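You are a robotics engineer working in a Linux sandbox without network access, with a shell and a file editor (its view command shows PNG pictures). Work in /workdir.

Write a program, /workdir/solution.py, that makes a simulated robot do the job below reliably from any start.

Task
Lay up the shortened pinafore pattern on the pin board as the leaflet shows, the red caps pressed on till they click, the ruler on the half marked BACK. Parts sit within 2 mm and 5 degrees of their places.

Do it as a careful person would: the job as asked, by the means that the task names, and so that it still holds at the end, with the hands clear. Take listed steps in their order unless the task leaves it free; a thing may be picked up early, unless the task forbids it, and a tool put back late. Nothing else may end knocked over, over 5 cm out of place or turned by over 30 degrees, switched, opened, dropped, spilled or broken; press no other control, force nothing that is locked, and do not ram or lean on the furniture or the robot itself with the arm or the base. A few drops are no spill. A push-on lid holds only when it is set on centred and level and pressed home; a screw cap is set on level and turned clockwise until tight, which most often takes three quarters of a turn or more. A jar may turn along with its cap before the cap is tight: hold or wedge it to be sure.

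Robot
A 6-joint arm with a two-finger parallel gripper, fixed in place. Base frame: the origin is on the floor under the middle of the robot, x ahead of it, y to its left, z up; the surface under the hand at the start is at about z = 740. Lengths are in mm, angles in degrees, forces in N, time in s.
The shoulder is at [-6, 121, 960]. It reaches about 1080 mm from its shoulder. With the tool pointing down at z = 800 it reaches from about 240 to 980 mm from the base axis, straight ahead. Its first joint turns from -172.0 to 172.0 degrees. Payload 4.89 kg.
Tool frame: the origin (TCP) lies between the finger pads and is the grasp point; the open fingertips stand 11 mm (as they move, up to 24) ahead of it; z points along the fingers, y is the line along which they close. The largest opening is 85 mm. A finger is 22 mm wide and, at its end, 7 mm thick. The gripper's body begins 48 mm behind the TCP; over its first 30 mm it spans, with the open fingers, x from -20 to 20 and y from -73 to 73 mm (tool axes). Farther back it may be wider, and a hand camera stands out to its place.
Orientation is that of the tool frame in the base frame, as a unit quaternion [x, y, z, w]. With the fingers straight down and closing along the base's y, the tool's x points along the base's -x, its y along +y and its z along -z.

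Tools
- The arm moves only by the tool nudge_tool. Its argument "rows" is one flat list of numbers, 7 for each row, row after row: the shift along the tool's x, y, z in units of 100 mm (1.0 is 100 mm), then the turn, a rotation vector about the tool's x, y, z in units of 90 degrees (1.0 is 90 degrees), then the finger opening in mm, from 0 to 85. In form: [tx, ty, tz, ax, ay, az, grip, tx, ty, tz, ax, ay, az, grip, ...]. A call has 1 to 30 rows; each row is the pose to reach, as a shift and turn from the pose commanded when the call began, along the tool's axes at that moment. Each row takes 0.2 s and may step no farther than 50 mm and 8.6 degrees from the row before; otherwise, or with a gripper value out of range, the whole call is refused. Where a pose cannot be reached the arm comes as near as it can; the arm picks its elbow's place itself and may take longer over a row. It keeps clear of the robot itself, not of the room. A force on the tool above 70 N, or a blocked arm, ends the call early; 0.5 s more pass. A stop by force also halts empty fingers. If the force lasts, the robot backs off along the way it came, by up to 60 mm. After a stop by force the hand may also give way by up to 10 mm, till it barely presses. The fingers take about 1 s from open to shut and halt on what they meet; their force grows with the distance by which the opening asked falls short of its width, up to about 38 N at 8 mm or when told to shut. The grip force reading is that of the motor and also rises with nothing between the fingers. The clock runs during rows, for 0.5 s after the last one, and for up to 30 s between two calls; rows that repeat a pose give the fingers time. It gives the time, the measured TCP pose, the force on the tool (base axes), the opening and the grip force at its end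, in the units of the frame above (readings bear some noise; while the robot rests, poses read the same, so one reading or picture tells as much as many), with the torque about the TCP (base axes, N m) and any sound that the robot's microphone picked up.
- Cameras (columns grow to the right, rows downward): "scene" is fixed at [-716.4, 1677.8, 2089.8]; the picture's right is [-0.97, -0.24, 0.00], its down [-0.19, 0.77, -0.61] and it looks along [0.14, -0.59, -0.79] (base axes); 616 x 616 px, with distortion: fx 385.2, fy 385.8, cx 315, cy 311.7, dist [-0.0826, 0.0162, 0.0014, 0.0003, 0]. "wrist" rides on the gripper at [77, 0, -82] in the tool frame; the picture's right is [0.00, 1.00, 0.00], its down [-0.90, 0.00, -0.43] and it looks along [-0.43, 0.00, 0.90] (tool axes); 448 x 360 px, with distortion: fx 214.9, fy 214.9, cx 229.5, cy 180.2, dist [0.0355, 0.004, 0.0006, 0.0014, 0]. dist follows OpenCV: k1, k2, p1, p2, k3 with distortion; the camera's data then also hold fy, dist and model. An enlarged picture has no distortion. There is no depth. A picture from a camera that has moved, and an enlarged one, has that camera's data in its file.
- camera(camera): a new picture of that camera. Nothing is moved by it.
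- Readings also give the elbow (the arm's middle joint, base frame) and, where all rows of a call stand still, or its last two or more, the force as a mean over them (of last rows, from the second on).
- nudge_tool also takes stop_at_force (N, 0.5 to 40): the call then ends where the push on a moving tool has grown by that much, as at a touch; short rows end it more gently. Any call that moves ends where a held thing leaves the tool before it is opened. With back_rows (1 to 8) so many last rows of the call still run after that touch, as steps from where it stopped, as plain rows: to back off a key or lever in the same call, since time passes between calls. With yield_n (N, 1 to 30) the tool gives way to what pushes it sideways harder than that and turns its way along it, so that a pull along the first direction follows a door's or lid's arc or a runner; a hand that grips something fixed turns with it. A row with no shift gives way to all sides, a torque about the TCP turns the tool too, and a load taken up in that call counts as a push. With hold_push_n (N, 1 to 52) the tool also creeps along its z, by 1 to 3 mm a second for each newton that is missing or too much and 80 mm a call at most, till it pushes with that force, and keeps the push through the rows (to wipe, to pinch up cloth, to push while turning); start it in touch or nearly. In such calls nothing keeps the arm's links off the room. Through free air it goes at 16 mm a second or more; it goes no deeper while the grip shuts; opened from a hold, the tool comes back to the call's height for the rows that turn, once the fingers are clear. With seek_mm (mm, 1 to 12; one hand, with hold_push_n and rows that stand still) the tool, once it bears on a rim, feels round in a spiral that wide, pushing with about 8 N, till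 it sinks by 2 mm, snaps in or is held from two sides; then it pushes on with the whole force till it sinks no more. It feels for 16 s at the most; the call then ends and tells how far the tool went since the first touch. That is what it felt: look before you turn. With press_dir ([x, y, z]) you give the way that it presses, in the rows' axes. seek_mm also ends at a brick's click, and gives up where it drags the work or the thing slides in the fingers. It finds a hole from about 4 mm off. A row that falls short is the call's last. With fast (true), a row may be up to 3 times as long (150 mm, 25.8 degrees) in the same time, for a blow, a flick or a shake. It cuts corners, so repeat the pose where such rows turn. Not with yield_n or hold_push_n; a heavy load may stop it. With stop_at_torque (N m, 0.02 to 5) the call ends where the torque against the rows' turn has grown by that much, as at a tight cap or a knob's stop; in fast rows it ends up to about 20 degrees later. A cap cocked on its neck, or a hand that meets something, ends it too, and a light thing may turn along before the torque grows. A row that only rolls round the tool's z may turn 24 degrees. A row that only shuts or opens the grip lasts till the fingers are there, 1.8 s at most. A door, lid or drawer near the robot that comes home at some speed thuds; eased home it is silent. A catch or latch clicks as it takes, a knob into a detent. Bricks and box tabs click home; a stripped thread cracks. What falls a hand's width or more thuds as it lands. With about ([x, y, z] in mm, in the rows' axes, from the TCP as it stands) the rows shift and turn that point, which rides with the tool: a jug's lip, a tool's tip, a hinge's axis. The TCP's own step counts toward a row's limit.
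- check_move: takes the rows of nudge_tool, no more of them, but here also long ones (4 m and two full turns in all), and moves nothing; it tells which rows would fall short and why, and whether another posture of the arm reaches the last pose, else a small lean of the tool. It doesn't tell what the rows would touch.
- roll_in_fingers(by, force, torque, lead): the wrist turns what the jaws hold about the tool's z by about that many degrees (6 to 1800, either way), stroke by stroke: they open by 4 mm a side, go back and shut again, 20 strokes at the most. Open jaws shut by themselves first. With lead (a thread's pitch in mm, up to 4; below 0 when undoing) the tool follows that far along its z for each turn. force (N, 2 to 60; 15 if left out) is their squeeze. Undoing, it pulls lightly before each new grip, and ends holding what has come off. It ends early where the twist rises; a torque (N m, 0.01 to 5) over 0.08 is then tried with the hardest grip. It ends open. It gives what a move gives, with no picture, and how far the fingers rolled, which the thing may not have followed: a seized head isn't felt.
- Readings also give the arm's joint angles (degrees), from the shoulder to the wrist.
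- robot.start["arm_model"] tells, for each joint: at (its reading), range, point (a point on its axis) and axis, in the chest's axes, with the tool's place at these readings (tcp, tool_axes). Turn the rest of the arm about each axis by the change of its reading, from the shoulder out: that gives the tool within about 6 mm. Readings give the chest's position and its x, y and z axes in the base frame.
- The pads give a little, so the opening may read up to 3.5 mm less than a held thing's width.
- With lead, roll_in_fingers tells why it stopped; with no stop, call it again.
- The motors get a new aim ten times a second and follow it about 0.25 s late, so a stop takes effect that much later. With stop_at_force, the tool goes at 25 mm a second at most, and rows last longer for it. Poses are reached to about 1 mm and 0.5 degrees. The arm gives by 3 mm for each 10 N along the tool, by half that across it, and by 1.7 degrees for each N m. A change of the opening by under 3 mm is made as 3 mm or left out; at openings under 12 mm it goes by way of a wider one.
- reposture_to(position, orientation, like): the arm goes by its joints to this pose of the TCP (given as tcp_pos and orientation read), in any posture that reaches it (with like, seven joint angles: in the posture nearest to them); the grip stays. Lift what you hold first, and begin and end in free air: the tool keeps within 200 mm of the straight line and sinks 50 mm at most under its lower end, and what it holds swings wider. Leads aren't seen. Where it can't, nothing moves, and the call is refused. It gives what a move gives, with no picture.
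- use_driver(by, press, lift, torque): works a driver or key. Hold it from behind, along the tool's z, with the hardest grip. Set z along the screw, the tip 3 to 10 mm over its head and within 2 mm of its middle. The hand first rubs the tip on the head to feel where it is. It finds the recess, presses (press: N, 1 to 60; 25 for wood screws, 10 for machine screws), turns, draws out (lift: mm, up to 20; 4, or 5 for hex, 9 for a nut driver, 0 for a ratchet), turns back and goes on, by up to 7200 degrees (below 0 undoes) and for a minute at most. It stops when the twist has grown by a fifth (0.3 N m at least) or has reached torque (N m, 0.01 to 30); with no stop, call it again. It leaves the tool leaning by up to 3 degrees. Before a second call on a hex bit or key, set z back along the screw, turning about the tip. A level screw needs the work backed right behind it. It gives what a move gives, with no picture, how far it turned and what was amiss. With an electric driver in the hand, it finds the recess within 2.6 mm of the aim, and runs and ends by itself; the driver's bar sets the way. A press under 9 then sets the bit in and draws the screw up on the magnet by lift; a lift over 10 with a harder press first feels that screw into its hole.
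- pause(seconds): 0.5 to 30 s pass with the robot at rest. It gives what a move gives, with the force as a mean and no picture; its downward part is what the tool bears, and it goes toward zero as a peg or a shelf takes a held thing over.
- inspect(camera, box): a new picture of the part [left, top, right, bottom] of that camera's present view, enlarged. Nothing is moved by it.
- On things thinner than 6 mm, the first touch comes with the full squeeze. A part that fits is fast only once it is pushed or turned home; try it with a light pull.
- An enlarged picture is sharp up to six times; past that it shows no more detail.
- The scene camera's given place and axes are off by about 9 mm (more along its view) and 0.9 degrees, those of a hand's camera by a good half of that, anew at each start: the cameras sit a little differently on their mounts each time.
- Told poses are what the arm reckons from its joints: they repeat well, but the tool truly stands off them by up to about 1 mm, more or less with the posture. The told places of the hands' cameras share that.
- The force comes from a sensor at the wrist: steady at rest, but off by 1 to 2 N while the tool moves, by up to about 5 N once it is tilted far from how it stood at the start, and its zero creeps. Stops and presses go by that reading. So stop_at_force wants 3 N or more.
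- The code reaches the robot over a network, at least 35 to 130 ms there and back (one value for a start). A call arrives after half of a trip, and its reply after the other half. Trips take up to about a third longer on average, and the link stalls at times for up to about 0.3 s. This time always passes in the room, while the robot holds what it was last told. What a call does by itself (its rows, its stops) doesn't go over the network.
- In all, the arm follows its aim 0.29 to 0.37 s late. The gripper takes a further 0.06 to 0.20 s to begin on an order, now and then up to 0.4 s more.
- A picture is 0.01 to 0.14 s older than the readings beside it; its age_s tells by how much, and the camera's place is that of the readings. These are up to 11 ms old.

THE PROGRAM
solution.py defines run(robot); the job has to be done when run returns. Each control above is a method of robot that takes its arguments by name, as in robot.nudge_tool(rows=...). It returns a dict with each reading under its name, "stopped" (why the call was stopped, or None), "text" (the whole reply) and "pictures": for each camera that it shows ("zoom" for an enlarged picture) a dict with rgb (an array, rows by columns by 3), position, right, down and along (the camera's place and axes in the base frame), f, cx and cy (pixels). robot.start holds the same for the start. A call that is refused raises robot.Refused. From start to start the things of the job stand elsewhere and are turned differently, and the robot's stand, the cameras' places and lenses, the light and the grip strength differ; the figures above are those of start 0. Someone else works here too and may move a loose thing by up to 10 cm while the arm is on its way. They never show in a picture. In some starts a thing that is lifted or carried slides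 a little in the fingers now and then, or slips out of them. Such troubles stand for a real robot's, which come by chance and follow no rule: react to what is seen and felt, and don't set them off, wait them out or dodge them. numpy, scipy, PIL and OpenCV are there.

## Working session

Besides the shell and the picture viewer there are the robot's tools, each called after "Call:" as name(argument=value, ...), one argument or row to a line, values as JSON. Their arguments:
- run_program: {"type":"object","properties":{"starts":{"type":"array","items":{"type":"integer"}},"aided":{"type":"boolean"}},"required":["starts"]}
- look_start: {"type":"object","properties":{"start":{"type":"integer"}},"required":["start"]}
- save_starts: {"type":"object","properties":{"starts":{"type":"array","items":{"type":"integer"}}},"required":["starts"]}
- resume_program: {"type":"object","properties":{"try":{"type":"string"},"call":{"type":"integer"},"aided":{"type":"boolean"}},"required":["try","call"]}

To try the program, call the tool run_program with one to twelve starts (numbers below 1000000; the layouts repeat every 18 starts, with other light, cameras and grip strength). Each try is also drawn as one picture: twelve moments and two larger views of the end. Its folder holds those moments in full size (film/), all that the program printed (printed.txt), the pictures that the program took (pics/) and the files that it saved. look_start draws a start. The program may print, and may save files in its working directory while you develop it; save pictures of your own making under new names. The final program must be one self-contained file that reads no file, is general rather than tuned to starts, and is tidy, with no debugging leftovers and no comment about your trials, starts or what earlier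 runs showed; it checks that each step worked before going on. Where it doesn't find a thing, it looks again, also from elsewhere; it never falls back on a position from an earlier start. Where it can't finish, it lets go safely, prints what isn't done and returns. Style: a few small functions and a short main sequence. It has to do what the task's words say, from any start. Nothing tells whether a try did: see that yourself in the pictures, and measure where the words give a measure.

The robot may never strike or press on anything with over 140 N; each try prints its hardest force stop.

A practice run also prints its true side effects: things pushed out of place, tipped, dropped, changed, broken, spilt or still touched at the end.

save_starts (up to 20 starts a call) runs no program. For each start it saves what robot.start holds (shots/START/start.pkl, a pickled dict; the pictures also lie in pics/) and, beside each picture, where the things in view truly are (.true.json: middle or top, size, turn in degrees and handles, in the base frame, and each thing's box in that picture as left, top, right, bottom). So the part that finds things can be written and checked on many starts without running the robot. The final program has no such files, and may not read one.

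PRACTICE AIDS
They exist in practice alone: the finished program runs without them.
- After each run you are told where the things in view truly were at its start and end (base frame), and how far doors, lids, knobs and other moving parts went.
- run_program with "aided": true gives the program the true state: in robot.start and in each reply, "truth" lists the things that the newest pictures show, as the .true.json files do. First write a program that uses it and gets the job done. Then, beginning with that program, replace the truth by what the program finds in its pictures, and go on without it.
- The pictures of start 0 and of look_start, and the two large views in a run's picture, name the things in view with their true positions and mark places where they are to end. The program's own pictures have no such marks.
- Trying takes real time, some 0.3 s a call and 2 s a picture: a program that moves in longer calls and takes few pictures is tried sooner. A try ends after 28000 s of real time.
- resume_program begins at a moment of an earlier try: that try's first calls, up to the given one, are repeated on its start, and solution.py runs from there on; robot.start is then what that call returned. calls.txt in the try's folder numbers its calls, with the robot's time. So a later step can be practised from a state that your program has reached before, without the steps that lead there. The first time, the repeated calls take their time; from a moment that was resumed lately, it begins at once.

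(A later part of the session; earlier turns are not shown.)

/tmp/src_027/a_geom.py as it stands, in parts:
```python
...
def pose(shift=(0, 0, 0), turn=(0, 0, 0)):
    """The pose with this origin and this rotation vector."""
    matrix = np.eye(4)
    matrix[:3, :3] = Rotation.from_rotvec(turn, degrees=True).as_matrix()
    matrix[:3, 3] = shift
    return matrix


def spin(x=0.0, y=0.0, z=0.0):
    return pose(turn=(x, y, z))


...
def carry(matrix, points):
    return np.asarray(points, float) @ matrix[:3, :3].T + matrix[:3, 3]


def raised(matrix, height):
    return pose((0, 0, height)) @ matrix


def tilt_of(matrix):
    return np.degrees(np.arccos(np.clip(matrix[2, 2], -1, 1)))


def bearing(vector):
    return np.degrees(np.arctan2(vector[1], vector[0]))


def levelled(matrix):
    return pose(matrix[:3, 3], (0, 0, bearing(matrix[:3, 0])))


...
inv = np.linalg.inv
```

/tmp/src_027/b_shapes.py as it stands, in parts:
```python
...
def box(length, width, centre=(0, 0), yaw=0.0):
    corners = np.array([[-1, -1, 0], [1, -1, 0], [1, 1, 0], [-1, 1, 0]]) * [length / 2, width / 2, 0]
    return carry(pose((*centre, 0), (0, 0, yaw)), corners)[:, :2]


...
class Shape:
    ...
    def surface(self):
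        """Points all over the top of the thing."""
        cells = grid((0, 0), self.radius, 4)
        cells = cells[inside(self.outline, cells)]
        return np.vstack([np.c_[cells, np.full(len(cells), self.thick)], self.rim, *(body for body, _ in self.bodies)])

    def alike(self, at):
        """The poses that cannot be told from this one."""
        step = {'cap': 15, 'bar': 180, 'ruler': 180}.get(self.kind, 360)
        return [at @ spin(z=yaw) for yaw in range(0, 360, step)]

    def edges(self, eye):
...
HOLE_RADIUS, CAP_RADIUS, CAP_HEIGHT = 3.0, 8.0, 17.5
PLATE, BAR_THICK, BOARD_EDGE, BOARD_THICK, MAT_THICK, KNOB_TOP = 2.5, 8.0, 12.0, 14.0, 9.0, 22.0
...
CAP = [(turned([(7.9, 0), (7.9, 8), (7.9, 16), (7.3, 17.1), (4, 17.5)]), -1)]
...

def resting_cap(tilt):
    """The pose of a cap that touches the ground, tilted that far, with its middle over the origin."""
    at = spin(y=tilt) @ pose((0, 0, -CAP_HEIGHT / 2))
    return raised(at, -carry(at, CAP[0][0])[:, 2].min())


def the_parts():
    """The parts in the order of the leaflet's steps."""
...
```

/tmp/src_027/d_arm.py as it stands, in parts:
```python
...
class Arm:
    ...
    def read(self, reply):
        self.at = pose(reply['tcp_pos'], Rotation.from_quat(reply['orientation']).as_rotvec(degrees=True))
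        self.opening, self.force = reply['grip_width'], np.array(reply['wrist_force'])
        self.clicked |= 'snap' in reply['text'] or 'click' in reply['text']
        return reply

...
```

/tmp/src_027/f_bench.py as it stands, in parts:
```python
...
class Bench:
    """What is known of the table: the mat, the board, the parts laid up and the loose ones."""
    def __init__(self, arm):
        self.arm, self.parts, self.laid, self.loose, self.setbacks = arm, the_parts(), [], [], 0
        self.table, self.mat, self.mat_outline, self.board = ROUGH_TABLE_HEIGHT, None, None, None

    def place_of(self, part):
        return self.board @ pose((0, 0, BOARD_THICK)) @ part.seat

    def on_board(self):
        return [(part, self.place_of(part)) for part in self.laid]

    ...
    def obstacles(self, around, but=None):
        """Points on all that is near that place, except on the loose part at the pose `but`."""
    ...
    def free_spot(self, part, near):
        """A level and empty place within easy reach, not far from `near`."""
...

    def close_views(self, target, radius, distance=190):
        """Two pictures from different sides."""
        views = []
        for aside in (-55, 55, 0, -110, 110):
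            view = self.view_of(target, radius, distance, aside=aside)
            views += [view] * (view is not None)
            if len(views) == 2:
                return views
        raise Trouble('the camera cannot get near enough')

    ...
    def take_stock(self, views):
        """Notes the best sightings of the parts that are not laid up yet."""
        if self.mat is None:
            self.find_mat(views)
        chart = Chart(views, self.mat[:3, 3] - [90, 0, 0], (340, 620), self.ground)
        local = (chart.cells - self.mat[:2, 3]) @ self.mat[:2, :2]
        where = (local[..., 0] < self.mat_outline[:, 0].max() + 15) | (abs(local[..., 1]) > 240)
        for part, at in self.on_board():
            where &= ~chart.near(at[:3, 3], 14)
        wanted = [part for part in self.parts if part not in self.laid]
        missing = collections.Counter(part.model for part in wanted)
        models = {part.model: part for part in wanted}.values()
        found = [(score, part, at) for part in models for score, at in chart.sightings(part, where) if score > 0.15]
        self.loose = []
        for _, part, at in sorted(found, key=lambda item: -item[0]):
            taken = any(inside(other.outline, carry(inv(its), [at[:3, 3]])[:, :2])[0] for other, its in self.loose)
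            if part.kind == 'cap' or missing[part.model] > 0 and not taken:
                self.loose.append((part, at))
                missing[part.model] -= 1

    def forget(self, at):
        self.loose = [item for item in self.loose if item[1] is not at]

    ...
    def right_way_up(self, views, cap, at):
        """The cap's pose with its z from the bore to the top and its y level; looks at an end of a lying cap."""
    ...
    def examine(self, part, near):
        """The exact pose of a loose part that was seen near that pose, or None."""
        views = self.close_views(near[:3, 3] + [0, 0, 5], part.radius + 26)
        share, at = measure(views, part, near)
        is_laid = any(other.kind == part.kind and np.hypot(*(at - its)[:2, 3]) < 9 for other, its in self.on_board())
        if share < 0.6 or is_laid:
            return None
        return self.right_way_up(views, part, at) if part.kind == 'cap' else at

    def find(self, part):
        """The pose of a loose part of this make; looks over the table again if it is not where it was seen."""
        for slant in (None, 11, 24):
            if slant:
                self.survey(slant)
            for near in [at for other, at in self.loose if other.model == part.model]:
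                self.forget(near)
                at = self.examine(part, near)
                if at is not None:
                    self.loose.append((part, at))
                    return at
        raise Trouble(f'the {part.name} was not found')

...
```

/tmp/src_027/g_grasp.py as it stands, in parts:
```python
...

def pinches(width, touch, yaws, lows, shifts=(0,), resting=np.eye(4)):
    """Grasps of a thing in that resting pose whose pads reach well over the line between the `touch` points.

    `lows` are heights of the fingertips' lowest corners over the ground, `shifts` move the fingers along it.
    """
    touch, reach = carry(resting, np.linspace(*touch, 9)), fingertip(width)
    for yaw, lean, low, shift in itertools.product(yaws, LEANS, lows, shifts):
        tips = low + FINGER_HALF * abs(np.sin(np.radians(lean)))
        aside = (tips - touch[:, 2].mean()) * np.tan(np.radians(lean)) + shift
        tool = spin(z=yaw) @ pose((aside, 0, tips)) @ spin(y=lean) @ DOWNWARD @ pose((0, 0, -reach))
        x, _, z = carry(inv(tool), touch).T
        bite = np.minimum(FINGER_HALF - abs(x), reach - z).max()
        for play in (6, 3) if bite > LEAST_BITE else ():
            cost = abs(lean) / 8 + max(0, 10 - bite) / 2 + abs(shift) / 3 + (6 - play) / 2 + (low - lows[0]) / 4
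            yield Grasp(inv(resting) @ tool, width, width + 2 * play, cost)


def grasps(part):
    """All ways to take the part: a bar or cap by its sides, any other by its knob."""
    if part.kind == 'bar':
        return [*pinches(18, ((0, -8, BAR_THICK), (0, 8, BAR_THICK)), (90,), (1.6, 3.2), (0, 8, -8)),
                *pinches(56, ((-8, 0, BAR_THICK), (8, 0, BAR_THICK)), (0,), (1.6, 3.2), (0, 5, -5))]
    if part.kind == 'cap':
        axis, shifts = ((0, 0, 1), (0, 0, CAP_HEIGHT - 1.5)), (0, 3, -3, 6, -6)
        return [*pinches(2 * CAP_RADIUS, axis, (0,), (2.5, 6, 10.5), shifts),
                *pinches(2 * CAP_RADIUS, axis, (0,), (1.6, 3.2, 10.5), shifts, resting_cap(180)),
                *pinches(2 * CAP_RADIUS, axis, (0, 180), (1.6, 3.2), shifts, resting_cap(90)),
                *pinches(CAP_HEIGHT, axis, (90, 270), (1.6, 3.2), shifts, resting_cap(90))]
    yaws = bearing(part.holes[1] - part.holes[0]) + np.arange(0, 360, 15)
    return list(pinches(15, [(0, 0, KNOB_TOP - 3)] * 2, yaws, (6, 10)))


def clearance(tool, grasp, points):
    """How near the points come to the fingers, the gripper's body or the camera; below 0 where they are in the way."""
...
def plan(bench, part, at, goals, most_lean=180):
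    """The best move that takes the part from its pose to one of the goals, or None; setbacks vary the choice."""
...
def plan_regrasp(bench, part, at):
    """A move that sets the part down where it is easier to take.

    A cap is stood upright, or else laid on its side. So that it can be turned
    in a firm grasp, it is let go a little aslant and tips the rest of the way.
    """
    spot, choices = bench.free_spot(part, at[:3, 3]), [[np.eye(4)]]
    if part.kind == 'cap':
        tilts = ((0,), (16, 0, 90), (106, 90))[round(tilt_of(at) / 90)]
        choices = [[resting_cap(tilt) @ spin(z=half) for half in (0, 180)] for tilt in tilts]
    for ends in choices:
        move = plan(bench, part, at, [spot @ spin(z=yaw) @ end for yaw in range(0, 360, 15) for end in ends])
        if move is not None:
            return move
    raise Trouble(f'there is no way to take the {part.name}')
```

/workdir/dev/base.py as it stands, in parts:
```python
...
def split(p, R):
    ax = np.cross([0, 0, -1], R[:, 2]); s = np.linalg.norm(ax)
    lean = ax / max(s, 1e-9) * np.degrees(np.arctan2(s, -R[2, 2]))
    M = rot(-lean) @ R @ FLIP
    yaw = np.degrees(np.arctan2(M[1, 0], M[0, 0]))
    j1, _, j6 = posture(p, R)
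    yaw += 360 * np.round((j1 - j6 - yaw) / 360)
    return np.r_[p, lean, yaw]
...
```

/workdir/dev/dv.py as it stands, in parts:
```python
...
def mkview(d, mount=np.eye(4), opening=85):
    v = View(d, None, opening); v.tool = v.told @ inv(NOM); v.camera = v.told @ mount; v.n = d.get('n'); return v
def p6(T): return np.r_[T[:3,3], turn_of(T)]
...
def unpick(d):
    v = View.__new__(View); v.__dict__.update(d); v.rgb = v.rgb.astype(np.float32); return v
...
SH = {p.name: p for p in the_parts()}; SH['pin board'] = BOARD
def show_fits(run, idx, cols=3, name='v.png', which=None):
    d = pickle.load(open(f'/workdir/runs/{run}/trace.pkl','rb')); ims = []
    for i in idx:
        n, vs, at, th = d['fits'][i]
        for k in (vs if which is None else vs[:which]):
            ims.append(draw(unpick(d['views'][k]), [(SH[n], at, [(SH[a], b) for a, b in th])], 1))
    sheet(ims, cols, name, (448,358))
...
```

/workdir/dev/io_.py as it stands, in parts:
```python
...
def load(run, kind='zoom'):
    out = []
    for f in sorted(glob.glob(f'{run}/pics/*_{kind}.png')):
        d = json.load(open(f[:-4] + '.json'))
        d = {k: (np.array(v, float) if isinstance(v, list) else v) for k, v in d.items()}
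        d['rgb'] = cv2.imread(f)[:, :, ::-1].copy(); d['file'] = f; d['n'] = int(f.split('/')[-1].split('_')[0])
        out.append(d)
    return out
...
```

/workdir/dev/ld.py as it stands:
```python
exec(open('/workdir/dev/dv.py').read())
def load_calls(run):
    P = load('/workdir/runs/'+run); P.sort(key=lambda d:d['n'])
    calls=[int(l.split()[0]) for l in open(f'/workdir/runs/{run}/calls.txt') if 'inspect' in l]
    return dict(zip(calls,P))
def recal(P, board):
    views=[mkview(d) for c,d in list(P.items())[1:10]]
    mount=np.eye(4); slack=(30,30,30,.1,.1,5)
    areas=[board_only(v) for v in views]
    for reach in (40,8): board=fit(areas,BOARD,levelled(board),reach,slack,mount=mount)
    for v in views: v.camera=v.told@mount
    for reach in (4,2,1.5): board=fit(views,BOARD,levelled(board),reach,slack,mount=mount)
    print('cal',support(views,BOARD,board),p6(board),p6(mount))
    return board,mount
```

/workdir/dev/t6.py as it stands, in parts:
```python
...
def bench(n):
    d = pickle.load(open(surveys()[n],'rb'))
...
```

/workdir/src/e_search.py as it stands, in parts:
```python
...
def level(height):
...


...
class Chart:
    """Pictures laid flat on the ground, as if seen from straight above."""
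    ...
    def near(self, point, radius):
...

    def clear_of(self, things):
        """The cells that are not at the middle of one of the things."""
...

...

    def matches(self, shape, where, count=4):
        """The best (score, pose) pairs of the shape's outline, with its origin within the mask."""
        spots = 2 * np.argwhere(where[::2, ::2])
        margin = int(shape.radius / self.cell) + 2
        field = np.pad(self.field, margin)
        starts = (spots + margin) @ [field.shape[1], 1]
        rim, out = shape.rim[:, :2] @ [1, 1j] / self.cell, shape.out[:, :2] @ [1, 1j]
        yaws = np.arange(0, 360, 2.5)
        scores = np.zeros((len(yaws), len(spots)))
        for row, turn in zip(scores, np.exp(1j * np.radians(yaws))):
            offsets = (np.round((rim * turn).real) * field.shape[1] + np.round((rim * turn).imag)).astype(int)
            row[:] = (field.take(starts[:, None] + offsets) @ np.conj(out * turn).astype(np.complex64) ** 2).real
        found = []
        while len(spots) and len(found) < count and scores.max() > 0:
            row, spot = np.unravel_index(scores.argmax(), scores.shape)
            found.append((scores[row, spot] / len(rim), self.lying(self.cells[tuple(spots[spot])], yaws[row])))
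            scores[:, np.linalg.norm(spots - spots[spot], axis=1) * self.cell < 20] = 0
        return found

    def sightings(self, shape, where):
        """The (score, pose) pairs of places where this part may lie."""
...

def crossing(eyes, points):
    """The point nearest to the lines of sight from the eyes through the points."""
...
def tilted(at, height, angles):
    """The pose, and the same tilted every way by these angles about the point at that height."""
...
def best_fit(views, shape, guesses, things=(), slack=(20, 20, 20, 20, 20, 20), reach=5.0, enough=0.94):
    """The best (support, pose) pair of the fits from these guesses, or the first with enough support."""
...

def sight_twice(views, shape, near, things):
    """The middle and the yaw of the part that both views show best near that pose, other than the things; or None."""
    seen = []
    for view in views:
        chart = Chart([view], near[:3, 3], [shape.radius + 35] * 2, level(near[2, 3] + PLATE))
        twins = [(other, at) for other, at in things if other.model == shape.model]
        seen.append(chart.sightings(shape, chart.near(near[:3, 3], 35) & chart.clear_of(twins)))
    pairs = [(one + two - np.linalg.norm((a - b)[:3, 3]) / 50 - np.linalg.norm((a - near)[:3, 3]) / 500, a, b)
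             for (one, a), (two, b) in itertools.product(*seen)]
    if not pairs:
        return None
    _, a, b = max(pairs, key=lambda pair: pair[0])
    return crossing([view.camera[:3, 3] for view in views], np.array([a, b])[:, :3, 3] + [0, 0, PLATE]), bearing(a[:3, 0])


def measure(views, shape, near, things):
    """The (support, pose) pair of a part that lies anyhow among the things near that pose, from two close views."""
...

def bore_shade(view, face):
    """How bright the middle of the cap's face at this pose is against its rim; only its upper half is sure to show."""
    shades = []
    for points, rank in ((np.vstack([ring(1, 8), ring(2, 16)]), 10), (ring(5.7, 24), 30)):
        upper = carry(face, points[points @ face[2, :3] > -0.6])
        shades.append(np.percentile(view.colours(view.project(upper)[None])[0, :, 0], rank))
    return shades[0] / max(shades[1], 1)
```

View /workdir/v.png

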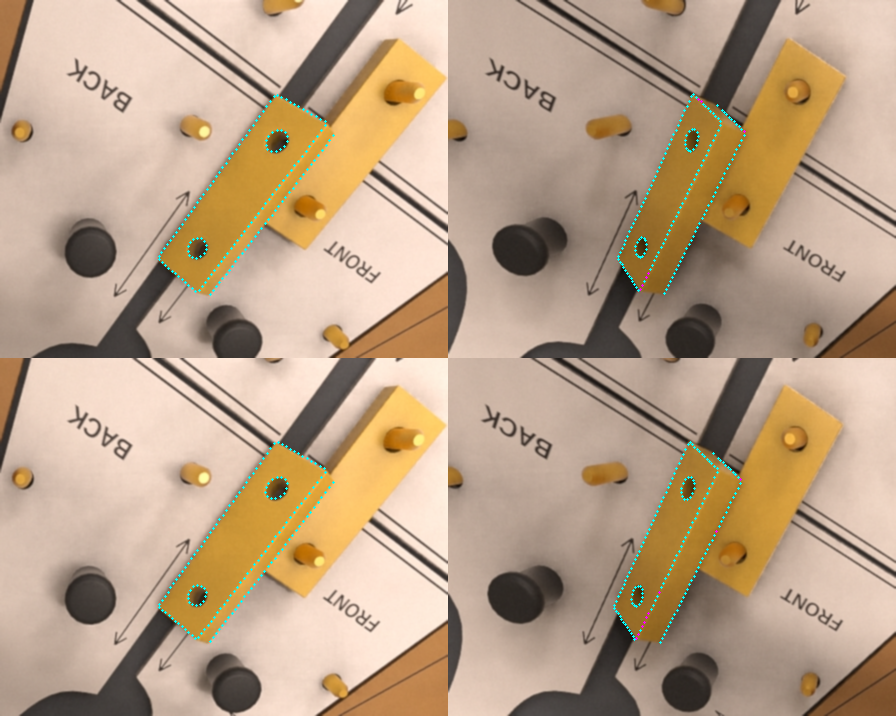

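```bash
cd /workdir && python3 - <<'E'
f='src/e_search.py'
s=open(f).read()
a=s.index('def sight_twice('); b=s.index('def bore_shade')
new='''def sight_twice(views, shape, near, others):
    """The level pose of the top of the part that both views show near that pose, apart from the others; or None."""
    seen = []
    for view in views:
        chart = Chart([view], near[:3, 3], [shape.radius + 35] * 2, level(near[2, 3] + PLATE))
        seen.append(chart.sightings(shape, chart.near(near[:3, 3], 35) & chart.clear_of(others)))
    pairs = [(one + two - np.linalg.norm((a - b)[:3, 3]) / 50 - np.linalg.norm((a - near)[:3, 3]) / 500, a, b)
             for (one, a), (two, b) in itertools.product(*seen)]
    if not pairs:
        return None
    _, a, b = max(pairs, key=lambda pair: pair[0])
    middle = crossing([view.camera[:3, 3] for view in views], [at[:3, 3] + [0, 0, PLATE] for at in (a, b)])
    return pose(middle, (0, 0, bearing(a[:3, 0])))


def ways_to_lie(shape, top):
    """Guesses at the pose of a part that was sighted at `top`: flat, propped up on something, or on its side."""
    if shape.kind == 'cap':
        turns = [np.eye(4)] + [spin(z=yaw) @ spin(y=90) for yaw in range(0, 180, 30)]
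        return [top @ turn @ pose((0, 0, -CAP_HEIGHT / 2)) for turn in turns]
    guesses = [at @ spin(z=half) for at in tilted(raised(top, -shape.thick), shape.thick, (7, 18, 32))
               for half in (0, 180)[:1 + (shape.kind == 'strip')]]
    rolls = (40, -40, 65, -65, 90, -90) if shape.kind == 'bar' else ()
    return guesses + [top @ spin(y=roll) @ pose((0, 0, -shape.thick / 2)) for roll in rolls]


'''
s=s[:a]+new+s[b:]
open(f,'w').write(s)
f='src/f_bench.py'
s=open(f).read()
old=s[s.index("        share, at = measure(views, part, near)\n"):s.index("        return self.right_way_up(views, part, at) if")]
s=s.replace(old,'''        twins = [(other, its) for other, its in self.on_board() if other.model == part.model]
        top = sight_twice(views, part, near, twins)
        share, at = (0, None) if top is None else best_fit(views, part, ways_to_lie(part, top))
        if share < 0.6 or any(np.hypot(*(at - its)[:2, 3]) < 9 for _, its in twins):
            return None
''')
s=s.replace('''        for part, at in self.on_board():
            where &= ~chart.near(at[:3, 3], 14)
''','''        where &= chart.clear_of(self.on_board())
''')
open(f,'w').write(s)
E
cat > /tmp/a.py <<'E'
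exec(open('/workdir/dev/ld.py').read())
import time
P=load_calls('027_start215')
board,mount=pickle.load(open('/tmp/215.pkl','rb')); board=levelled(board)
b=Bench(None); b.board=board; b.table=board[2,3]-9; b.mat=pose((635,360,b.table)); b.mat_outline=box(320,800)
b.laid=b.parts[:7]; bar=b.parts[7]
V=[mkview(P[c],mount) for c in (567,570)]
top=sight_twice(V,bar,pose((654,364,763)),b.on_board()[6:])
s,at=best_fit(V,bar,ways_to_lie(bar,top)); print(s,p6(at))
def tryplan(at):
    b.loose=[(bar,at)]
    m=plan(b,bar,at,bar.alike(b.place_of(bar)),22); kind='direct'
    if m is None:
        kind='regrasp'
        try: m=plan_regrasp(b,bar,at)
        except Trouble as e: return 'NONE'
    t=m.start@m.grasp.tool
    return f'{kind} w {m.grasp.width} lean {180-tilt_of(m.grasp.tool):.0f} tooltilt {180-tilt_of(t):.0f} room {clearance(t,m.grasp,b.obstacles(at[:3,3],at)):.1f}'
print(tryplan(at))
for yaw in range(0,180,30):
  for xy,z in (((500,100),749.4),((400,300),740.4),((700,700),749.4)):
    at=pose((*xy,z+9),(0,0,yaw))@spin(y=90)@pose((0,0,-4))
    print(yaw,xy,tryplan(at))
E
python3 /tmp/a.py
```

```text
0.9556213017751479 [653.05 368.52 770.15  36.67  37.15 -84.17]
direct w 56 lean 10 tooltilt 37 room 3.0
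0 (500, 100) NONE
0 (400, 300) NONE
0 (700, 700) NONE
30 (500, 100) NONE
30 (400, 300) NONE
30 (700, 700) NONE
60 (500, 100) NONE
60 (400, 300) NONE
60 (700, 700) NONE
90 (500, 100) NONE
90 (400, 300) NONE
90 (700, 700) NONE
120 (500, 100) NONE
120 (400, 300) NONE
120 (700, 700) NONE
150 (500, 100) NONE
150 (400, 300) NONE
150 (700, 700) NONE
```

```bash
cd /workdir && python3 - <<'E'
def sub(f,a,b):
    s=open(f).read(); assert a in s,(f,a); open(f,'w').write(s.replace(a,b))
sub('src/b_shapes.py','''def resting_cap(tilt):
    """The pose of a cap that touches the ground, tilted that far, with its middle over the origin."""
    at = spin(y=tilt) @ pose((0, 0, -CAP_HEIGHT / 2))
    return raised(at, -carry(at, CAP[0][0])[:, 2].min())
''','''def resting(part, tilt):
    """The pose of a cap or bar that touches the ground, tilted that far, with its middle over the origin."""
    body = np.vstack([part.surface(), part.rim * [1, 1, 0]])
    at = spin(y=tilt) @ pose((0, 0, -body[:, 2].max() / 2))
    return raised(at, -carry(at, body)[:, 2].min())
''')
sub('src/f_bench.py','resting_cap(tilt)','resting(cap, tilt)')
sub('src/g_grasp.py','shifts=(0,), resting=np.eye(4)):','shifts=(0,), lying=np.eye(4)):')
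sub('src/g_grasp.py','Grasps of a thing in that resting pose whose','Grasps of a thing lying in that pose whose')
sub('src/g_grasp.py','carry(resting, np','carry(lying, np')
sub('src/g_grasp.py','inv(resting) @ tool','inv(lying) @ tool')
sub('src/g_grasp.py','resting_cap(180)','resting(part, 180)')
sub('src/g_grasp.py','resting_cap(90)','resting(part, 90)')
sub('src/g_grasp.py','''        return [*pinches(18, ((0, -8, BAR_THICK), (0, 8, BAR_THICK)), (90,), (1.6, 3.2), (0, 8, -8)),
                *pinches(56, ((-8, 0, BAR_THICK), (8, 0, BAR_THICK)), (0,), (1.6, 3.2), (0, 5, -5))]
''','''        along, across = ((0, -8, BAR_THICK), (0, 8, BAR_THICK)), ((-8, 0, BAR_THICK), (8, 0, BAR_THICK))
        return [*pinches(18, along, (90,), (1.6, 3.2), (0, 8, -8)),
                *pinches(56, across, (0,), (1.6, 3.2), (0, 5, -5)),
                *pinches(56, across, (0, 180), (3.2, 6), (0,), resting(part, 90))]
''')
sub('src/g_grasp.py','''    A cap is stood upright, or else laid on its side. So that it can be turned
    in a firm grasp, it is let go a little aslant and tips the rest of the way.
    """
    spot, choices = bench.free_spot(part, at[:3, 3]), [[np.eye(4)]]
    if part.kind == 'cap':
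        tilts = ((0,), (16, 0, 90), (106, 90))[round(tilt_of(at) / 90)]
        choices = [[resting_cap(tilt) @ spin(z=half) for half in (0, 180)] for tilt in tilts]
''','''    A bar is laid flat; a cap is stood upright, or else laid on its side. So that they
    can be turned in a firm grasp, they may be let go aslant and tip the rest of the way.
    """
    spot, choices = bench.free_spot(part, at[:3, 3]), [[np.eye(4)]]
    if part.kind in ('bar', 'cap'):
        tilts = (0, 35) if part.kind == 'bar' else ((0,), (16, 0, 90), (106, 90))[round(tilt_of(at) / 90)]
        choices = [[resting(part, tilt) @ spin(z=half) for half in (0, 180)] for tilt in tilts]
''')
E
python3 /tmp/a.py; python3 - <<'E'
exec(open('/workdir/dev/ld.py').read())
cap=SH['front bodice cap']
for t in (0,16,90,106,180):
    at = spin(y=t) @ pose((0, 0, -CAP_HEIGHT / 2)); old=raised(at, -carry(at, CAP[0][0])[:, 2].min())
    print(t, abs(old-resting(cap,t)).max(), p6(resting(cap,t)))
E
```

```text
0.9556213017751479 [653.05 368.52 770.15  36.67  37.15 -84.17]
direct w 56 lean 10 tooltilt 37 room 3.0
0 (500, 100) regrasp w 56 lean 60 tooltilt 30 room 4.2
0 (400, 300) regrasp w 56 lean 60 tooltilt 30 room 4.2
0 (700, 700) NONE
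30 (500, 100) regrasp w 56 lean 60 tooltilt 30 room 4.0
30 (400, 300) regrasp w 56 lean 60 tooltilt 30 room 4.0
30 (700, 700) NONE
60 (500, 100) regrasp w 56 lean 60 tooltilt 30 room 4.0
60 (400, 300) regrasp w 56 lean 60 tooltilt 30 room 4.0
60 (700, 700) NONE
90 (500, 100) regrasp w 56 lean 60 tooltilt 30 room 4.2
90 (400, 300) regrasp w 56 lean 60 tooltilt 30 room 4.2
90 (700, 700) NONE
120 (500, 100) regrasp w 56 lean 65 tooltilt 25 room 4.4
120 (400, 300) regrasp w 56 lean 60 tooltilt 30 room 4.0
120 (700, 700) NONE
150 (500, 100) regrasp w 56 lean 65 tooltilt 25 room 4.4
150 (400, 300) regrasp w 56 lean 65 tooltilt 25 room 4.4
150 (700, 700) NONE
0 0.0 [0. 0. 0. 0. 0. 0.]
16 0.0 [-2.41  0.    2.18  0.   16.    0.  ]
90 0.0 [-8.75  0.    7.9   0.   90.    0.  ]
106 0.0 [ -8.41   0.    12.     0.   106.     0.  ]
180 0.0 [ -0.    0.   17.5   0.  180.    0. ]
```

```bash
cd /workdir && python3 - <<'E'
def sub(f,a,b):
    s=open(f).read(); assert a in s,(f,a); open(f,'w').write(s.replace(a,b))
sub('src/b_shapes.py','''        return [at @ spin(z=yaw) for yaw in range(0, 360, step)]
''','''        faces = [at] + [at @ pose((0, 0, self.thick), (0, 180, 0))] * (self.kind == 'bar')
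        return [face @ spin(z=yaw) for face in faces for yaw in range(0, 360, step)]
''')
E
python3 /tmp/a.py | grep -v "00, [13]00"; cat > /tmp/b.py <<'E'
exec(open('/workdir/dev/ld.py').read())
P=load_calls('027_start215')
board,mount=pickle.load(open('/tmp/215.pkl','rb')); board=levelled(board)
b=Bench(None); b.board=board; b.table=board[2,3]-9; b.mat=pose((634,362,b.table)); b.mat_outline=box(320,800)
b.laid=b.parts[:7]; bar=b.parts[7]
for lo,hi in ((520,565),(572,616)):
    V=[mkview(d,mount) for c,d in P.items() if lo<c<hi]
    chart = Chart(V, b.mat[:3, 3] - [90, 0, 0], (340, 620), b.ground)
    local = (chart.cells - b.mat[:2, 3]) @ b.mat[:2, :2]
    where = (local[..., 0] < 175) | (abs(local[..., 1]) > 240)
    where &= chart.clear_of(b.on_board())
    for p in (bar,b.parts[-1]): print([(round(float(s),2),p6(a)[[0,1,5]].round().tolist()) for s,a in chart.sightings(p,where)])
E
python3 /tmp/b.py
```

```text
0.9556213017751479 [653.05 368.52 770.15  36.67  37.15 -84.17]
direct w 56 lean 10 tooltilt 37 room 3.0
0 (700, 700) regrasp w 56 lean 65 tooltilt 25 room 5.3
30 (700, 700) regrasp w 56 lean 65 tooltilt 25 room 4.4
60 (700, 700) regrasp w 56 lean 65 tooltilt 25 room 4.4
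90 (700, 700) regrasp w 56 lean 65 tooltilt 25 room 5.3
120 (700, 700) regrasp w 56 lean 60 tooltilt 30 room 4.0
150 (700, 700) NONE
[(0.65, [652.0, 366.0, -90.0]), (0.46, [670.0, 450.0, 68.0]), (0.43, [670.0, 274.0, 112.0]), (0.42, [598.0, 248.0, 112.0])]
[(0.64, [706.0, -6.0, 68.0]), (0.59, [528.0, 362.0, -22.0]), (0.57, [528.0, 342.0, 158.0]), (0.56, [528.0, 382.0, -22.0])]
[(0.63, [654.0, 366.0, 90.0]), (0.46, [668.0, 450.0, -112.0]), (0.41, [600.0, 246.0, 110.0]), (0.41, [596.0, 478.0, 70.0])]
[(0.63, [704.0, -6.0, -112.0]), (0.6, [528.0, 370.0, 158.0]), (0.59, [528.0, 342.0, 158.0]), (0.54, [528.0, 390.0, 158.0])]
```

```bash
cd /workdir && python3 - <<'E'
import re,glob,collections,numpy as np
S=collections.defaultdict(list); F=[]
for f in sorted(glob.glob('runs/02[56]_*/trace.txt')):
    L=open(f).read().splitlines()
    for i,l in enumerate(L):
        m=re.search(r'fit#(\d+) (.*) views \[(\d+), (\d+)\] share ([\d.]+)',l)
        if m and 'in place' not in L[i+1] and 'pin board' not in l:
            k=m[2].split()[-1]
            (S[k] if ' pick ' in L[i+1] else F).append((float(m[5]),f[5:17],m[1],k))
for k,v in S.items():
    v.sort(); print(k,len(v),np.median([x[0] for x in v]),v[:4])
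print(sorted(F))
E
```

```text
bodice 51 0.98 [(0.93, '025_start137', '7', 'bodice'), (0.93, '026_start158', '5', 'bodice'), (0.93, '026_start160', '5', 'bodice'), (0.94, '025_start137', '11', 'bodice')]
skirt 50 0.98 [(0.73, '025_start140', '19', 'skirt'), (0.77, '026_start158', '17', 'skirt'), (0.87, '025_start140', '14', 'skirt'), (0.89, '025_start130', '17', 'skirt')]
strip 55 0.92 [(0.83, '025_start137', '31', 'strip'), (0.85, '026_start149', '20', 'strip'), (0.88, '025_start132', '30', 'strip'), (0.88, '026_start144', '35', 'strip')]
bar 51 0.98 [(0.87, '025_start137', '50', 'bar'), (0.88, '026_start149', '31', 'bar'), (0.9, '026_start144', '45', 'bar'), (0.92, '025_start132', '49', 'bar')]
cap 131 0.97 [(0.75, '026_start145', '77', 'cap'), (0.77, '026_start151', '57', 'cap'), (0.8, '025_start127', '66', 'cap'), (0.81, '026_start145', '57', 'cap')]
ruler 27 0.98 [(0.88, '026_start144', '72', 'ruler'), (0.89, '025_start134', '70', 'ruler'), (0.9, '026_start157', '74', 'ruler'), (0.95, '026_start153', '64', 'ruler')]
[(0.49, '026_start147', '24', 'strip'), (0.5, '025_start138', '30', 'strip'), (1.0, '026_start145', '76', 'cap')]
```

```bash
cd /workdir && python3 - <<'E'
def sub(f,a,b):
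    s=open(f).read(); assert a in s,(f,a); open(f,'w').write(s.replace(a,b))
f='src/f_bench.py'
sub(f,'''        self.arm, self.parts, self.laid, self.loose, self.setbacks = arm, the_parts(), [], [], 0
''','''        self.arm, self.parts, self.setbacks = arm, the_parts(), 0
        self.laid, self.loose, self.doubtful = [], [], []
''')
sub(f,'''        """Notes the best sightings of the parts that are not laid up yet."""''','''        """Notes the sightings of the parts that are not laid up yet; those among the board's edges count less."""''')
sub(f,'''        self.loose = []
        for _, part, at in sorted(found, key=lambda item: -item[0]):
''','''        found.sort(key=lambda item: 0.2 * (item[2][2, 3] > self.table + MAT_THICK + 1) - item[0])
        self.loose, self.doubtful = [], []
        for _, part, at in found:
''')
sub(f,'''                missing[part.model] -= 1
''','''                missing[part.model] -= 1
            else:
                self.doubtful.append((part, at))
''')
sub(f,'''        where = (local[..., 0] < self.mat_outline[:, 0].max() + 15) | (abs(local[..., 1]) > 240)
        where &= chart.clear_of(self.on_board())
''','''        off_leaflet = (local[..., 0] < self.mat_outline[:, 0].max() + 15) | (abs(local[..., 1]) > 240)
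        where = off_leaflet & chart.clear_of(self.on_board())
''')
sub(f,'''            for near in [at for other, at in self.loose if other.model == part.model]:
''','''            for near in [at for other, at in self.loose + self.doubtful * bool(slant) if other.model == part.model]:
''')
sub(f,'''    def close_views(self, target, radius, distance=190):''','''    def close_views(self, target, radius, distance=190, slant=11):''')
sub(f,'''distance, aside=aside)
            views +=''','''distance, slant=slant, aside=aside)
            views +=''')
sub(f,'''        """The exact pose of a loose part that was seen near that pose, or None."""
        views = self.close_views(near[:3, 3] + [0, 0, 5], part.radius + 26)
''','''        """The exact pose of a loose part that was seen near that pose, or None; setbacks vary the views."""
        views = self.close_views(near[:3, 3] + [0, 0, 5], part.radius + 26, slant=(11, 23, 3)[self.setbacks // 3 % 3])
''')
sub('src/e_search.py','def matches(self, shape, where, count=4):','def matches(self, shape, where, count=6):')
E
diff -r /tmp/src_027 src | head -150; awk 'length>120' src/*.py
```

```text
diff -r /tmp/src_027/b_shapes.py src/b_shapes.py
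90c90,91
<         return [at @ spin(z=yaw) for yaw in range(0, 360, step)]
---
>         faces = [at] + [at @ pose((0, 0, self.thick), (0, 180, 0))] * (self.kind == 'bar')
>         return [face @ spin(z=yaw) for face in faces for yaw in range(0, 360, step)]
153,156c154,158
< def resting_cap(tilt):
<     """The pose of a cap that touches the ground, tilted that far, with its middle over the origin."""
<     at = spin(y=tilt) @ pose((0, 0, -CAP_HEIGHT / 2))
<     return raised(at, -carry(at, CAP[0][0])[:, 2].min())
---
> def resting(part, tilt):
>     """The pose of a cap or bar that touches the ground, tilted that far, with its middle over the origin."""
>     body = np.vstack([part.surface(), part.rim * [1, 1, 0]])
>     at = spin(y=tilt) @ pose((0, 0, -body[:, 2].max() / 2))
>     return raised(at, -carry(at, body)[:, 2].min())
diff -r /tmp/src_027/e_search.py src/e_search.py
73a74,77
>     def clear_of(self, things):
>         """The cells that are not at the middle of one of the things."""
>         return ~np.any([self.near(at[:3, 3], 14) for _, at in things], axis=0)
> 
82c86
<     def matches(self, shape, where, count=4):
---
>     def matches(self, shape, where, count=6):
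133,134c137,138
< def measure(views, shape, near):
<     """The (support, pose) pair of a part that lies anyhow near that pose, from two close views."""
---
> def sight_twice(views, shape, near, others):
>     """The level pose of the top of the part that both views show near that pose, apart from the others; or None."""
138,142c142,153
<         found = chart.sightings(shape, chart.near(near[:3, 3], 35))
<         if not found:
<             return 0.0, near
<         seen.append(max(found, key=lambda pair: pair[0] - np.linalg.norm((pair[1] - near)[:3, 3]) / 1000)[1])
<     middle = crossing([view.camera[:3, 3] for view in views], [at[:3, 3] + [0, 0, PLATE] for at in seen])
---
>         seen.append(chart.sightings(shape, chart.near(near[:3, 3], 35) & chart.clear_of(others)))
>     pairs = [(one + two - np.linalg.norm((a - b)[:3, 3]) / 50 - np.linalg.norm((a - near)[:3, 3]) / 500, a, b)
>              for (one, a), (two, b) in itertools.product(*seen)]
>     if not pairs:
>         return None
>     _, a, b = max(pairs, key=lambda pair: pair[0])
>     middle = crossing([view.camera[:3, 3] for view in views], [at[:3, 3] + [0, 0, PLATE] for at in (a, b)])
>     return pose(middle, (0, 0, bearing(a[:3, 0])))
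> 
> 
> def ways_to_lie(shape, top):
>     """Guesses at the pose of a part that was sighted at `top`: flat, propped up on something, or on its side."""
145,148c156,160
<         return best_fit(views, shape, [pose(middle) @ turn @ pose((0, 0, -CAP_HEIGHT / 2)) for turn in turns])
<     flat = pose(middle - [0, 0, shape.thick], (0, 0, bearing(seen[0][:3, 0])))
<     return best_fit(views, shape, [at @ spin(z=half) for at in tilted(flat, shape.thick, (7, 18, 32))
<                                    for half in (0, 180)[:1 + (shape.kind == 'strip')]])
---
>         return [top @ turn @ pose((0, 0, -CAP_HEIGHT / 2)) for turn in turns]
>     guesses = [at @ spin(z=half) for at in tilted(raised(top, -shape.thick), shape.thick, (7, 18, 32))
>                for half in (0, 180)[:1 + (shape.kind == 'strip')]]
>     rolls = (40, -40, 65, -65, 90, -90) if shape.kind == 'bar' else ()
>     return guesses + [top @ spin(y=roll) @ pose((0, 0, -shape.thick / 2)) for roll in rolls]
diff -r /tmp/src_027/f_bench.py src/f_bench.py
10c10,11
<         self.arm, self.parts, self.laid, self.loose, self.setbacks = arm, the_parts(), [], [], 0
---
>         self.arm, self.parts, self.setbacks = arm, the_parts(), 0
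>         self.laid, self.loose, self.doubtful = [], [], []
70c71
<     def close_views(self, target, radius, distance=190):
---
>     def close_views(self, target, radius, distance=190, slant=11):
74c75
<             view = self.view_of(target, radius, distance, aside=aside)
---
>             view = self.view_of(target, radius, distance, slant=slant, aside=aside)
144c145
<         """Notes the best sightings of the parts that are not laid up yet."""
---
>         """Notes the sightings of the parts that are not laid up yet; those among the board's edges count less."""
149,151c150,151
<         where = (local[..., 0] < self.mat_outline[:, 0].max() + 15) | (abs(local[..., 1]) > 240)
<         for part, at in self.on_board():
<             where &= ~chart.near(at[:3, 3], 14)
---
>         off_leaflet = (local[..., 0] < self.mat_outline[:, 0].max() + 15) | (abs(local[..., 1]) > 240)
>         where = off_leaflet & chart.clear_of(self.on_board())
156,157c156,158
<         self.loose = []
<         for _, part, at in sorted(found, key=lambda item: -item[0]):
---
>         found.sort(key=lambda item: 0.2 * (item[2][2, 3] > self.table + MAT_THICK + 1) - item[0])
>         self.loose, self.doubtful = [], []
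>         for _, part, at in found:
161a163,164
>             else:
>                 self.doubtful.append((part, at))
172c175
<         rest = pose((*middle[:2], height), (0, 0, bearing(at[:3, 2]))) @ resting_cap(tilt)
---
>         rest = pose((*middle[:2], height), (0, 0, bearing(at[:3, 2]))) @ resting(cap, tilt)
191,195c194,199
<         """The exact pose of a loose part that was seen near that pose, or None."""
<         views = self.close_views(near[:3, 3] + [0, 0, 5], part.radius + 26)
<         share, at = measure(views, part, near)
<         is_laid = any(other.kind == part.kind and np.hypot(*(at - its)[:2, 3]) < 9 for other, its in self.on_board())
<         if share < 0.6 or is_laid:
---
>         """The exact pose of a loose part that was seen near that pose, or None; setbacks vary the views."""
>         views = self.close_views(near[:3, 3] + [0, 0, 5], part.radius + 26, slant=(11, 23, 3)[self.setbacks // 3 % 3])
>         twins = [(other, its) for other, its in self.on_board() if other.model == part.model]
>         top = sight_twice(views, part, near, twins)
>         share, at = (0, None) if top is None else best_fit(views, part, ways_to_lie(part, top))
>         if share < 0.6 or any(np.hypot(*(at - its)[:2, 3]) < 9 for _, its in twins):
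204c208
<             for near in [at for other, at in self.loose if other.model == part.model]:
---
>             for near in [at for other, at in self.loose + self.doubtful * bool(slant) if other.model == part.model]:
diff -r /tmp/src_027/g_grasp.py src/g_grasp.py
9,10c9,10
< def pinches(width, touch, yaws, lows, shifts=(0,), resting=np.eye(4)):
<     """Grasps of a thing in that resting pose whose pads reach well over the line between the `touch` points.
---
> def pinches(width, touch, yaws, lows, shifts=(0,), lying=np.eye(4)):
>     """Grasps of a thing lying in that pose whose pads reach well over the line between the `touch` points.
14c14
<     touch, reach = carry(resting, np.linspace(*touch, 9)), fingertip(width)
---
>     touch, reach = carry(lying, np.linspace(*touch, 9)), fingertip(width)
23c23
<             yield Grasp(inv(resting) @ tool, width, width + 2 * play, cost)
---
>             yield Grasp(inv(lying) @ tool, width, width + 2 * play, cost)
29,30c29,32
<         return [*pinches(18, ((0, -8, BAR_THICK), (0, 8, BAR_THICK)), (90,), (1.6, 3.2), (0, 8, -8)),
<                 *pinches(56, ((-8, 0, BAR_THICK), (8, 0, BAR_THICK)), (0,), (1.6, 3.2), (0, 5, -5))]
---
>         along, across = ((0, -8, BAR_THICK), (0, 8, BAR_THICK)), ((-8, 0, BAR_THICK), (8, 0, BAR_THICK))
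>         return [*pinches(18, along, (90,), (1.6, 3.2), (0, 8, -8)),
>                 *pinches(56, across, (0,), (1.6, 3.2), (0, 5, -5)),
>                 *pinches(56, across, (0, 180), (3.2, 6), (0,), resting(part, 90))]
34,36c36,38
<                 *pinches(2 * CAP_RADIUS, axis, (0,), (1.6, 3.2, 10.5), shifts, resting_cap(180)),
<                 *pinches(2 * CAP_RADIUS, axis, (0, 180), (1.6, 3.2), shifts, resting_cap(90)),
<                 *pinches(CAP_HEIGHT, axis, (90, 270), (1.6, 3.2), shifts, resting_cap(90))]
---
>                 *pinches(2 * CAP_RADIUS, axis, (0,), (1.6, 3.2, 10.5), shifts, resting(part, 180)),
>                 *pinches(2 * CAP_RADIUS, axis, (0, 180), (1.6, 3.2), shifts, resting(part, 90)),
>                 *pinches(CAP_HEIGHT, axis, (90, 270), (1.6, 3.2), shifts, resting(part, 90))]
```

```bash
cd /workdir && cat > dev/reg.py <<'E'
exec(open('/workdir/dev/ld.py').read())
import re
rng=np.random.default_rng(0); n=0
for f in sorted(glob.glob(f'/workdir/runs/{sys.argv[1]}_*/trace.txt')):
    L=open(f).read().splitlines(); d=pickle.load(open(f[:-3]+'pkl','rb'))
    for i,l in enumerate(L):
        m=re.search(r'fit#(\d+) (.*) views \[(\d+), (\d+)\] share ([\d.]+)',l)
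        if m and 'pin board' not in l and ' pick ' in L[i+1]:
            name,vs,at,_=d['fits'][int(m[1])]; sh=SH[name]; V=[unpick(d['views'][k]) for k in vs]
            mid=carry(at,(0,0,8.75)) if sh.kind=='cap' else at[:3,3]
            z=mid[2]-8.5*(sh.kind=='cap'); z=max([g for g in (740,749,763) if g<z+1.5] or [740])
            near=pose((*(mid[:2]+rng.uniform(-4,4,2)),z))
            top=sight_twice(V,sh,near,[])
            s,a=best_fit(V,sh,ways_to_lie(sh,top)) if top is not None else (0,near)
            c=(0,0,8.75 if sh.kind=='cap' else sh.thick/2)
            e=np.linalg.norm(carry(a,c)-carry(at,c)); t=np.degrees(np.arccos(min(1,abs(a[:3,2]@at[:3,2])))); n+=1
            if e>0.7 or t>(6 if sh.kind=='cap' else 2) or s<float(m[5])-0.05: print(f[14:26],m[1],name,m[5],round(s,2),round(e,2),round(t,1),flush=True)
print(n,'fits')
E
(OMP_NUM_THREADS=1 python3 dev/reg.py 025 > /tmp/r1.txt 2>&1 & OMP_NUM_THREADS=1 python3 dev/reg.py 026 > /tmp/r2.txt 2>&1; wait); cat /tmp/r1.txt /tmp/r2.txt
```

```text
025_start140 19 back skirt 0.73 0.73 0.43 8.4
185 fits
180 fits
```

```bash
cd /workdir && grep -n -B12 -A22 "fit#19 " runs/025_start140/trace.txt | cut -c1-190; python3 - <<'E'
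exec(open('/workdir/dev/ld.py').read())
show_fits('025_start140',[19],2)
a=cv2.imread('v.png'); show_fits('026_start158',[17],2); cv2.imwrite('v.png',np.vstack([a,cv2.imread('v.png')]))
E
```

```text
53-[235]    feel 6: short 0.8 d [-0.67  0.26 -0.26] [ 0.08  0.23 -0.04] F [ 0.   0.2 -0.7]
54-[240]    settle d [-0.4   0.54  0.6 ] [-0.    0.13  0.11]
55-[242]    fit#15 front skirt views [66] share 0.97 at [564.98 366.19 810.22] tilt 1.6 vs start [-0.18 -0.12  0.73  1.7  -0.42 -0.34]
56-[244]    board#16 share 0.90 [630.91 312.61 749.82 -92.46]
57-[245]    settle d [-0.23  0.19  0.19] [-0.03 -0.08 -0.08]
58-[246]    feel 5: short 0.2 d [-0.23 -0.01  0.09] [-0.03 -0.08 -0.08] F [ 0.2  0.7 -0.2]
59-[247]    feel 5: short 1.3 d [0.17 0.29 1.29] [-0.13 -0.22 -0.08] F [0.4 0.4 2. ]
60-[248]    grip 27 -> 27.4 F [0.4 0.4 0.1]
61-[256]    board#17 share 0.91 [630.7  312.71 749.74 -92.41]
62-[256]    fit#18 front skirt views [68, 69] share 0.96 at [565.68 365.26 763.59] tilt 0.2 vs start [ 0.23  0.23 -0.16  0.04 -0.15 -0.11]
63-[256]   in place front skirt True [ 0.23  0.23 -0.16  0.04 -0.15 -0.11]
64-[256] == back skirt
65:[262]    fit#19 back skirt views [70, 71] share 0.73 at [358.9   86.52 737.86] tilt 3.7 vs start [ 0.41  1.17 -2.55 -1.    3.61  0.55]
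66-[262]   pick back skirt at [358.9  86.5 737.9] tilt 4 lean 0 w 15/27 tooltilt 4 j6 8 st 189 -> [561. 266. 764.]
67-[265]    settle d [ 0.22 -0.45 -0.01] [ 0.06 -0.05 -0.06]
68-[268]    feel 5: short 1.0 d [ 0.26 -1.01  0.01] [ 0.06 -0.05 -0.06] F [ 0.2  0.1 -0.1]
69-[269]    grip 7 -> 14.4 F [0.3 0.7 0. ]
70-[270]    feel 6: short 0.6 d [-0.14 -0.61 -0.09] [ 0.06 -0.05 -0.06] F [ 0.2  0.2 -0.9]
71-[273]    settle d [0.04 0.12 0.29] [0.07 0.14 0.3 ]
72-[275]    fit#20 back skirt views [73] share 0.98 at [559.44 264.16 812.93] tilt 3.0 vs start [ 1.64 -1.73  3.9  -1.8  -2.41  1.03]
73-[277]    board#21 share 0.76 [630.73 312.42 749.86 -92.41]
74-[278]    settle d [-0.2  -0.24 -0.09] [-0.06 -0.3   0.24]
75-[280]    fit#22 back skirt views [75] share 0.97 at [561.74 265.1  808.16] tilt 0.6 vs start [-0.19  0.4  -0.61  0.17 -0.24 -0.09]
76-[282]    board#23 share 0.71 [630.65 312.66 749.94 -92.35]
77-[283]    settle d [ 0.47 -0.12  0.13] [-0.01 -0.17  0.11]
78-[284]    feel 5: short 0.7 d [ 0.67 -0.02  0.03] [-0.1  -0.03  0.11] F [-0.1 -0.1 -0.3]
79-[285]    feel 5: short 1.1 d [0.17 0.18 1.03] [-0.01 -0.17  0.11] F [0.5 0.  1.3]
80-[286]    grip 27 -> 27.4 F [0.2 0.7 1.4]
81-[294]    board#24 share 0.92 [630.97 312.64 749.62 -92.35]
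82-[294]    fit#25 back skirt views [77, 78] share 0.98 at [560.96 264.9  763.55] tilt 0.2 vs start [ 0.57 -0.59 -0.07 -0.06 -0.15  0.09]
83-[294]   in place back skirt True [ 0.57 -0.59 -0.07 -0.06 -0.15  0.09]
84-[294] == front side strip
85-[300]    fit#26 front side strip views [79, 80] share 0.90 at [690.82 704.55 749.82] tilt 0.9 vs start [ 1.3   0.43 -1.7  -0.56 -0.77  0.23]
86-[300]   pick front side strip at [690.8 704.6 749.8] tilt 1 lean 10 w 15/27 tooltilt 11 j6 -1 st 793 -> [625. 416. 764.]
87-[304]    settle d [ 0.09 -0.25 -0.33] [ 0.2   0.1  -0.13]
```

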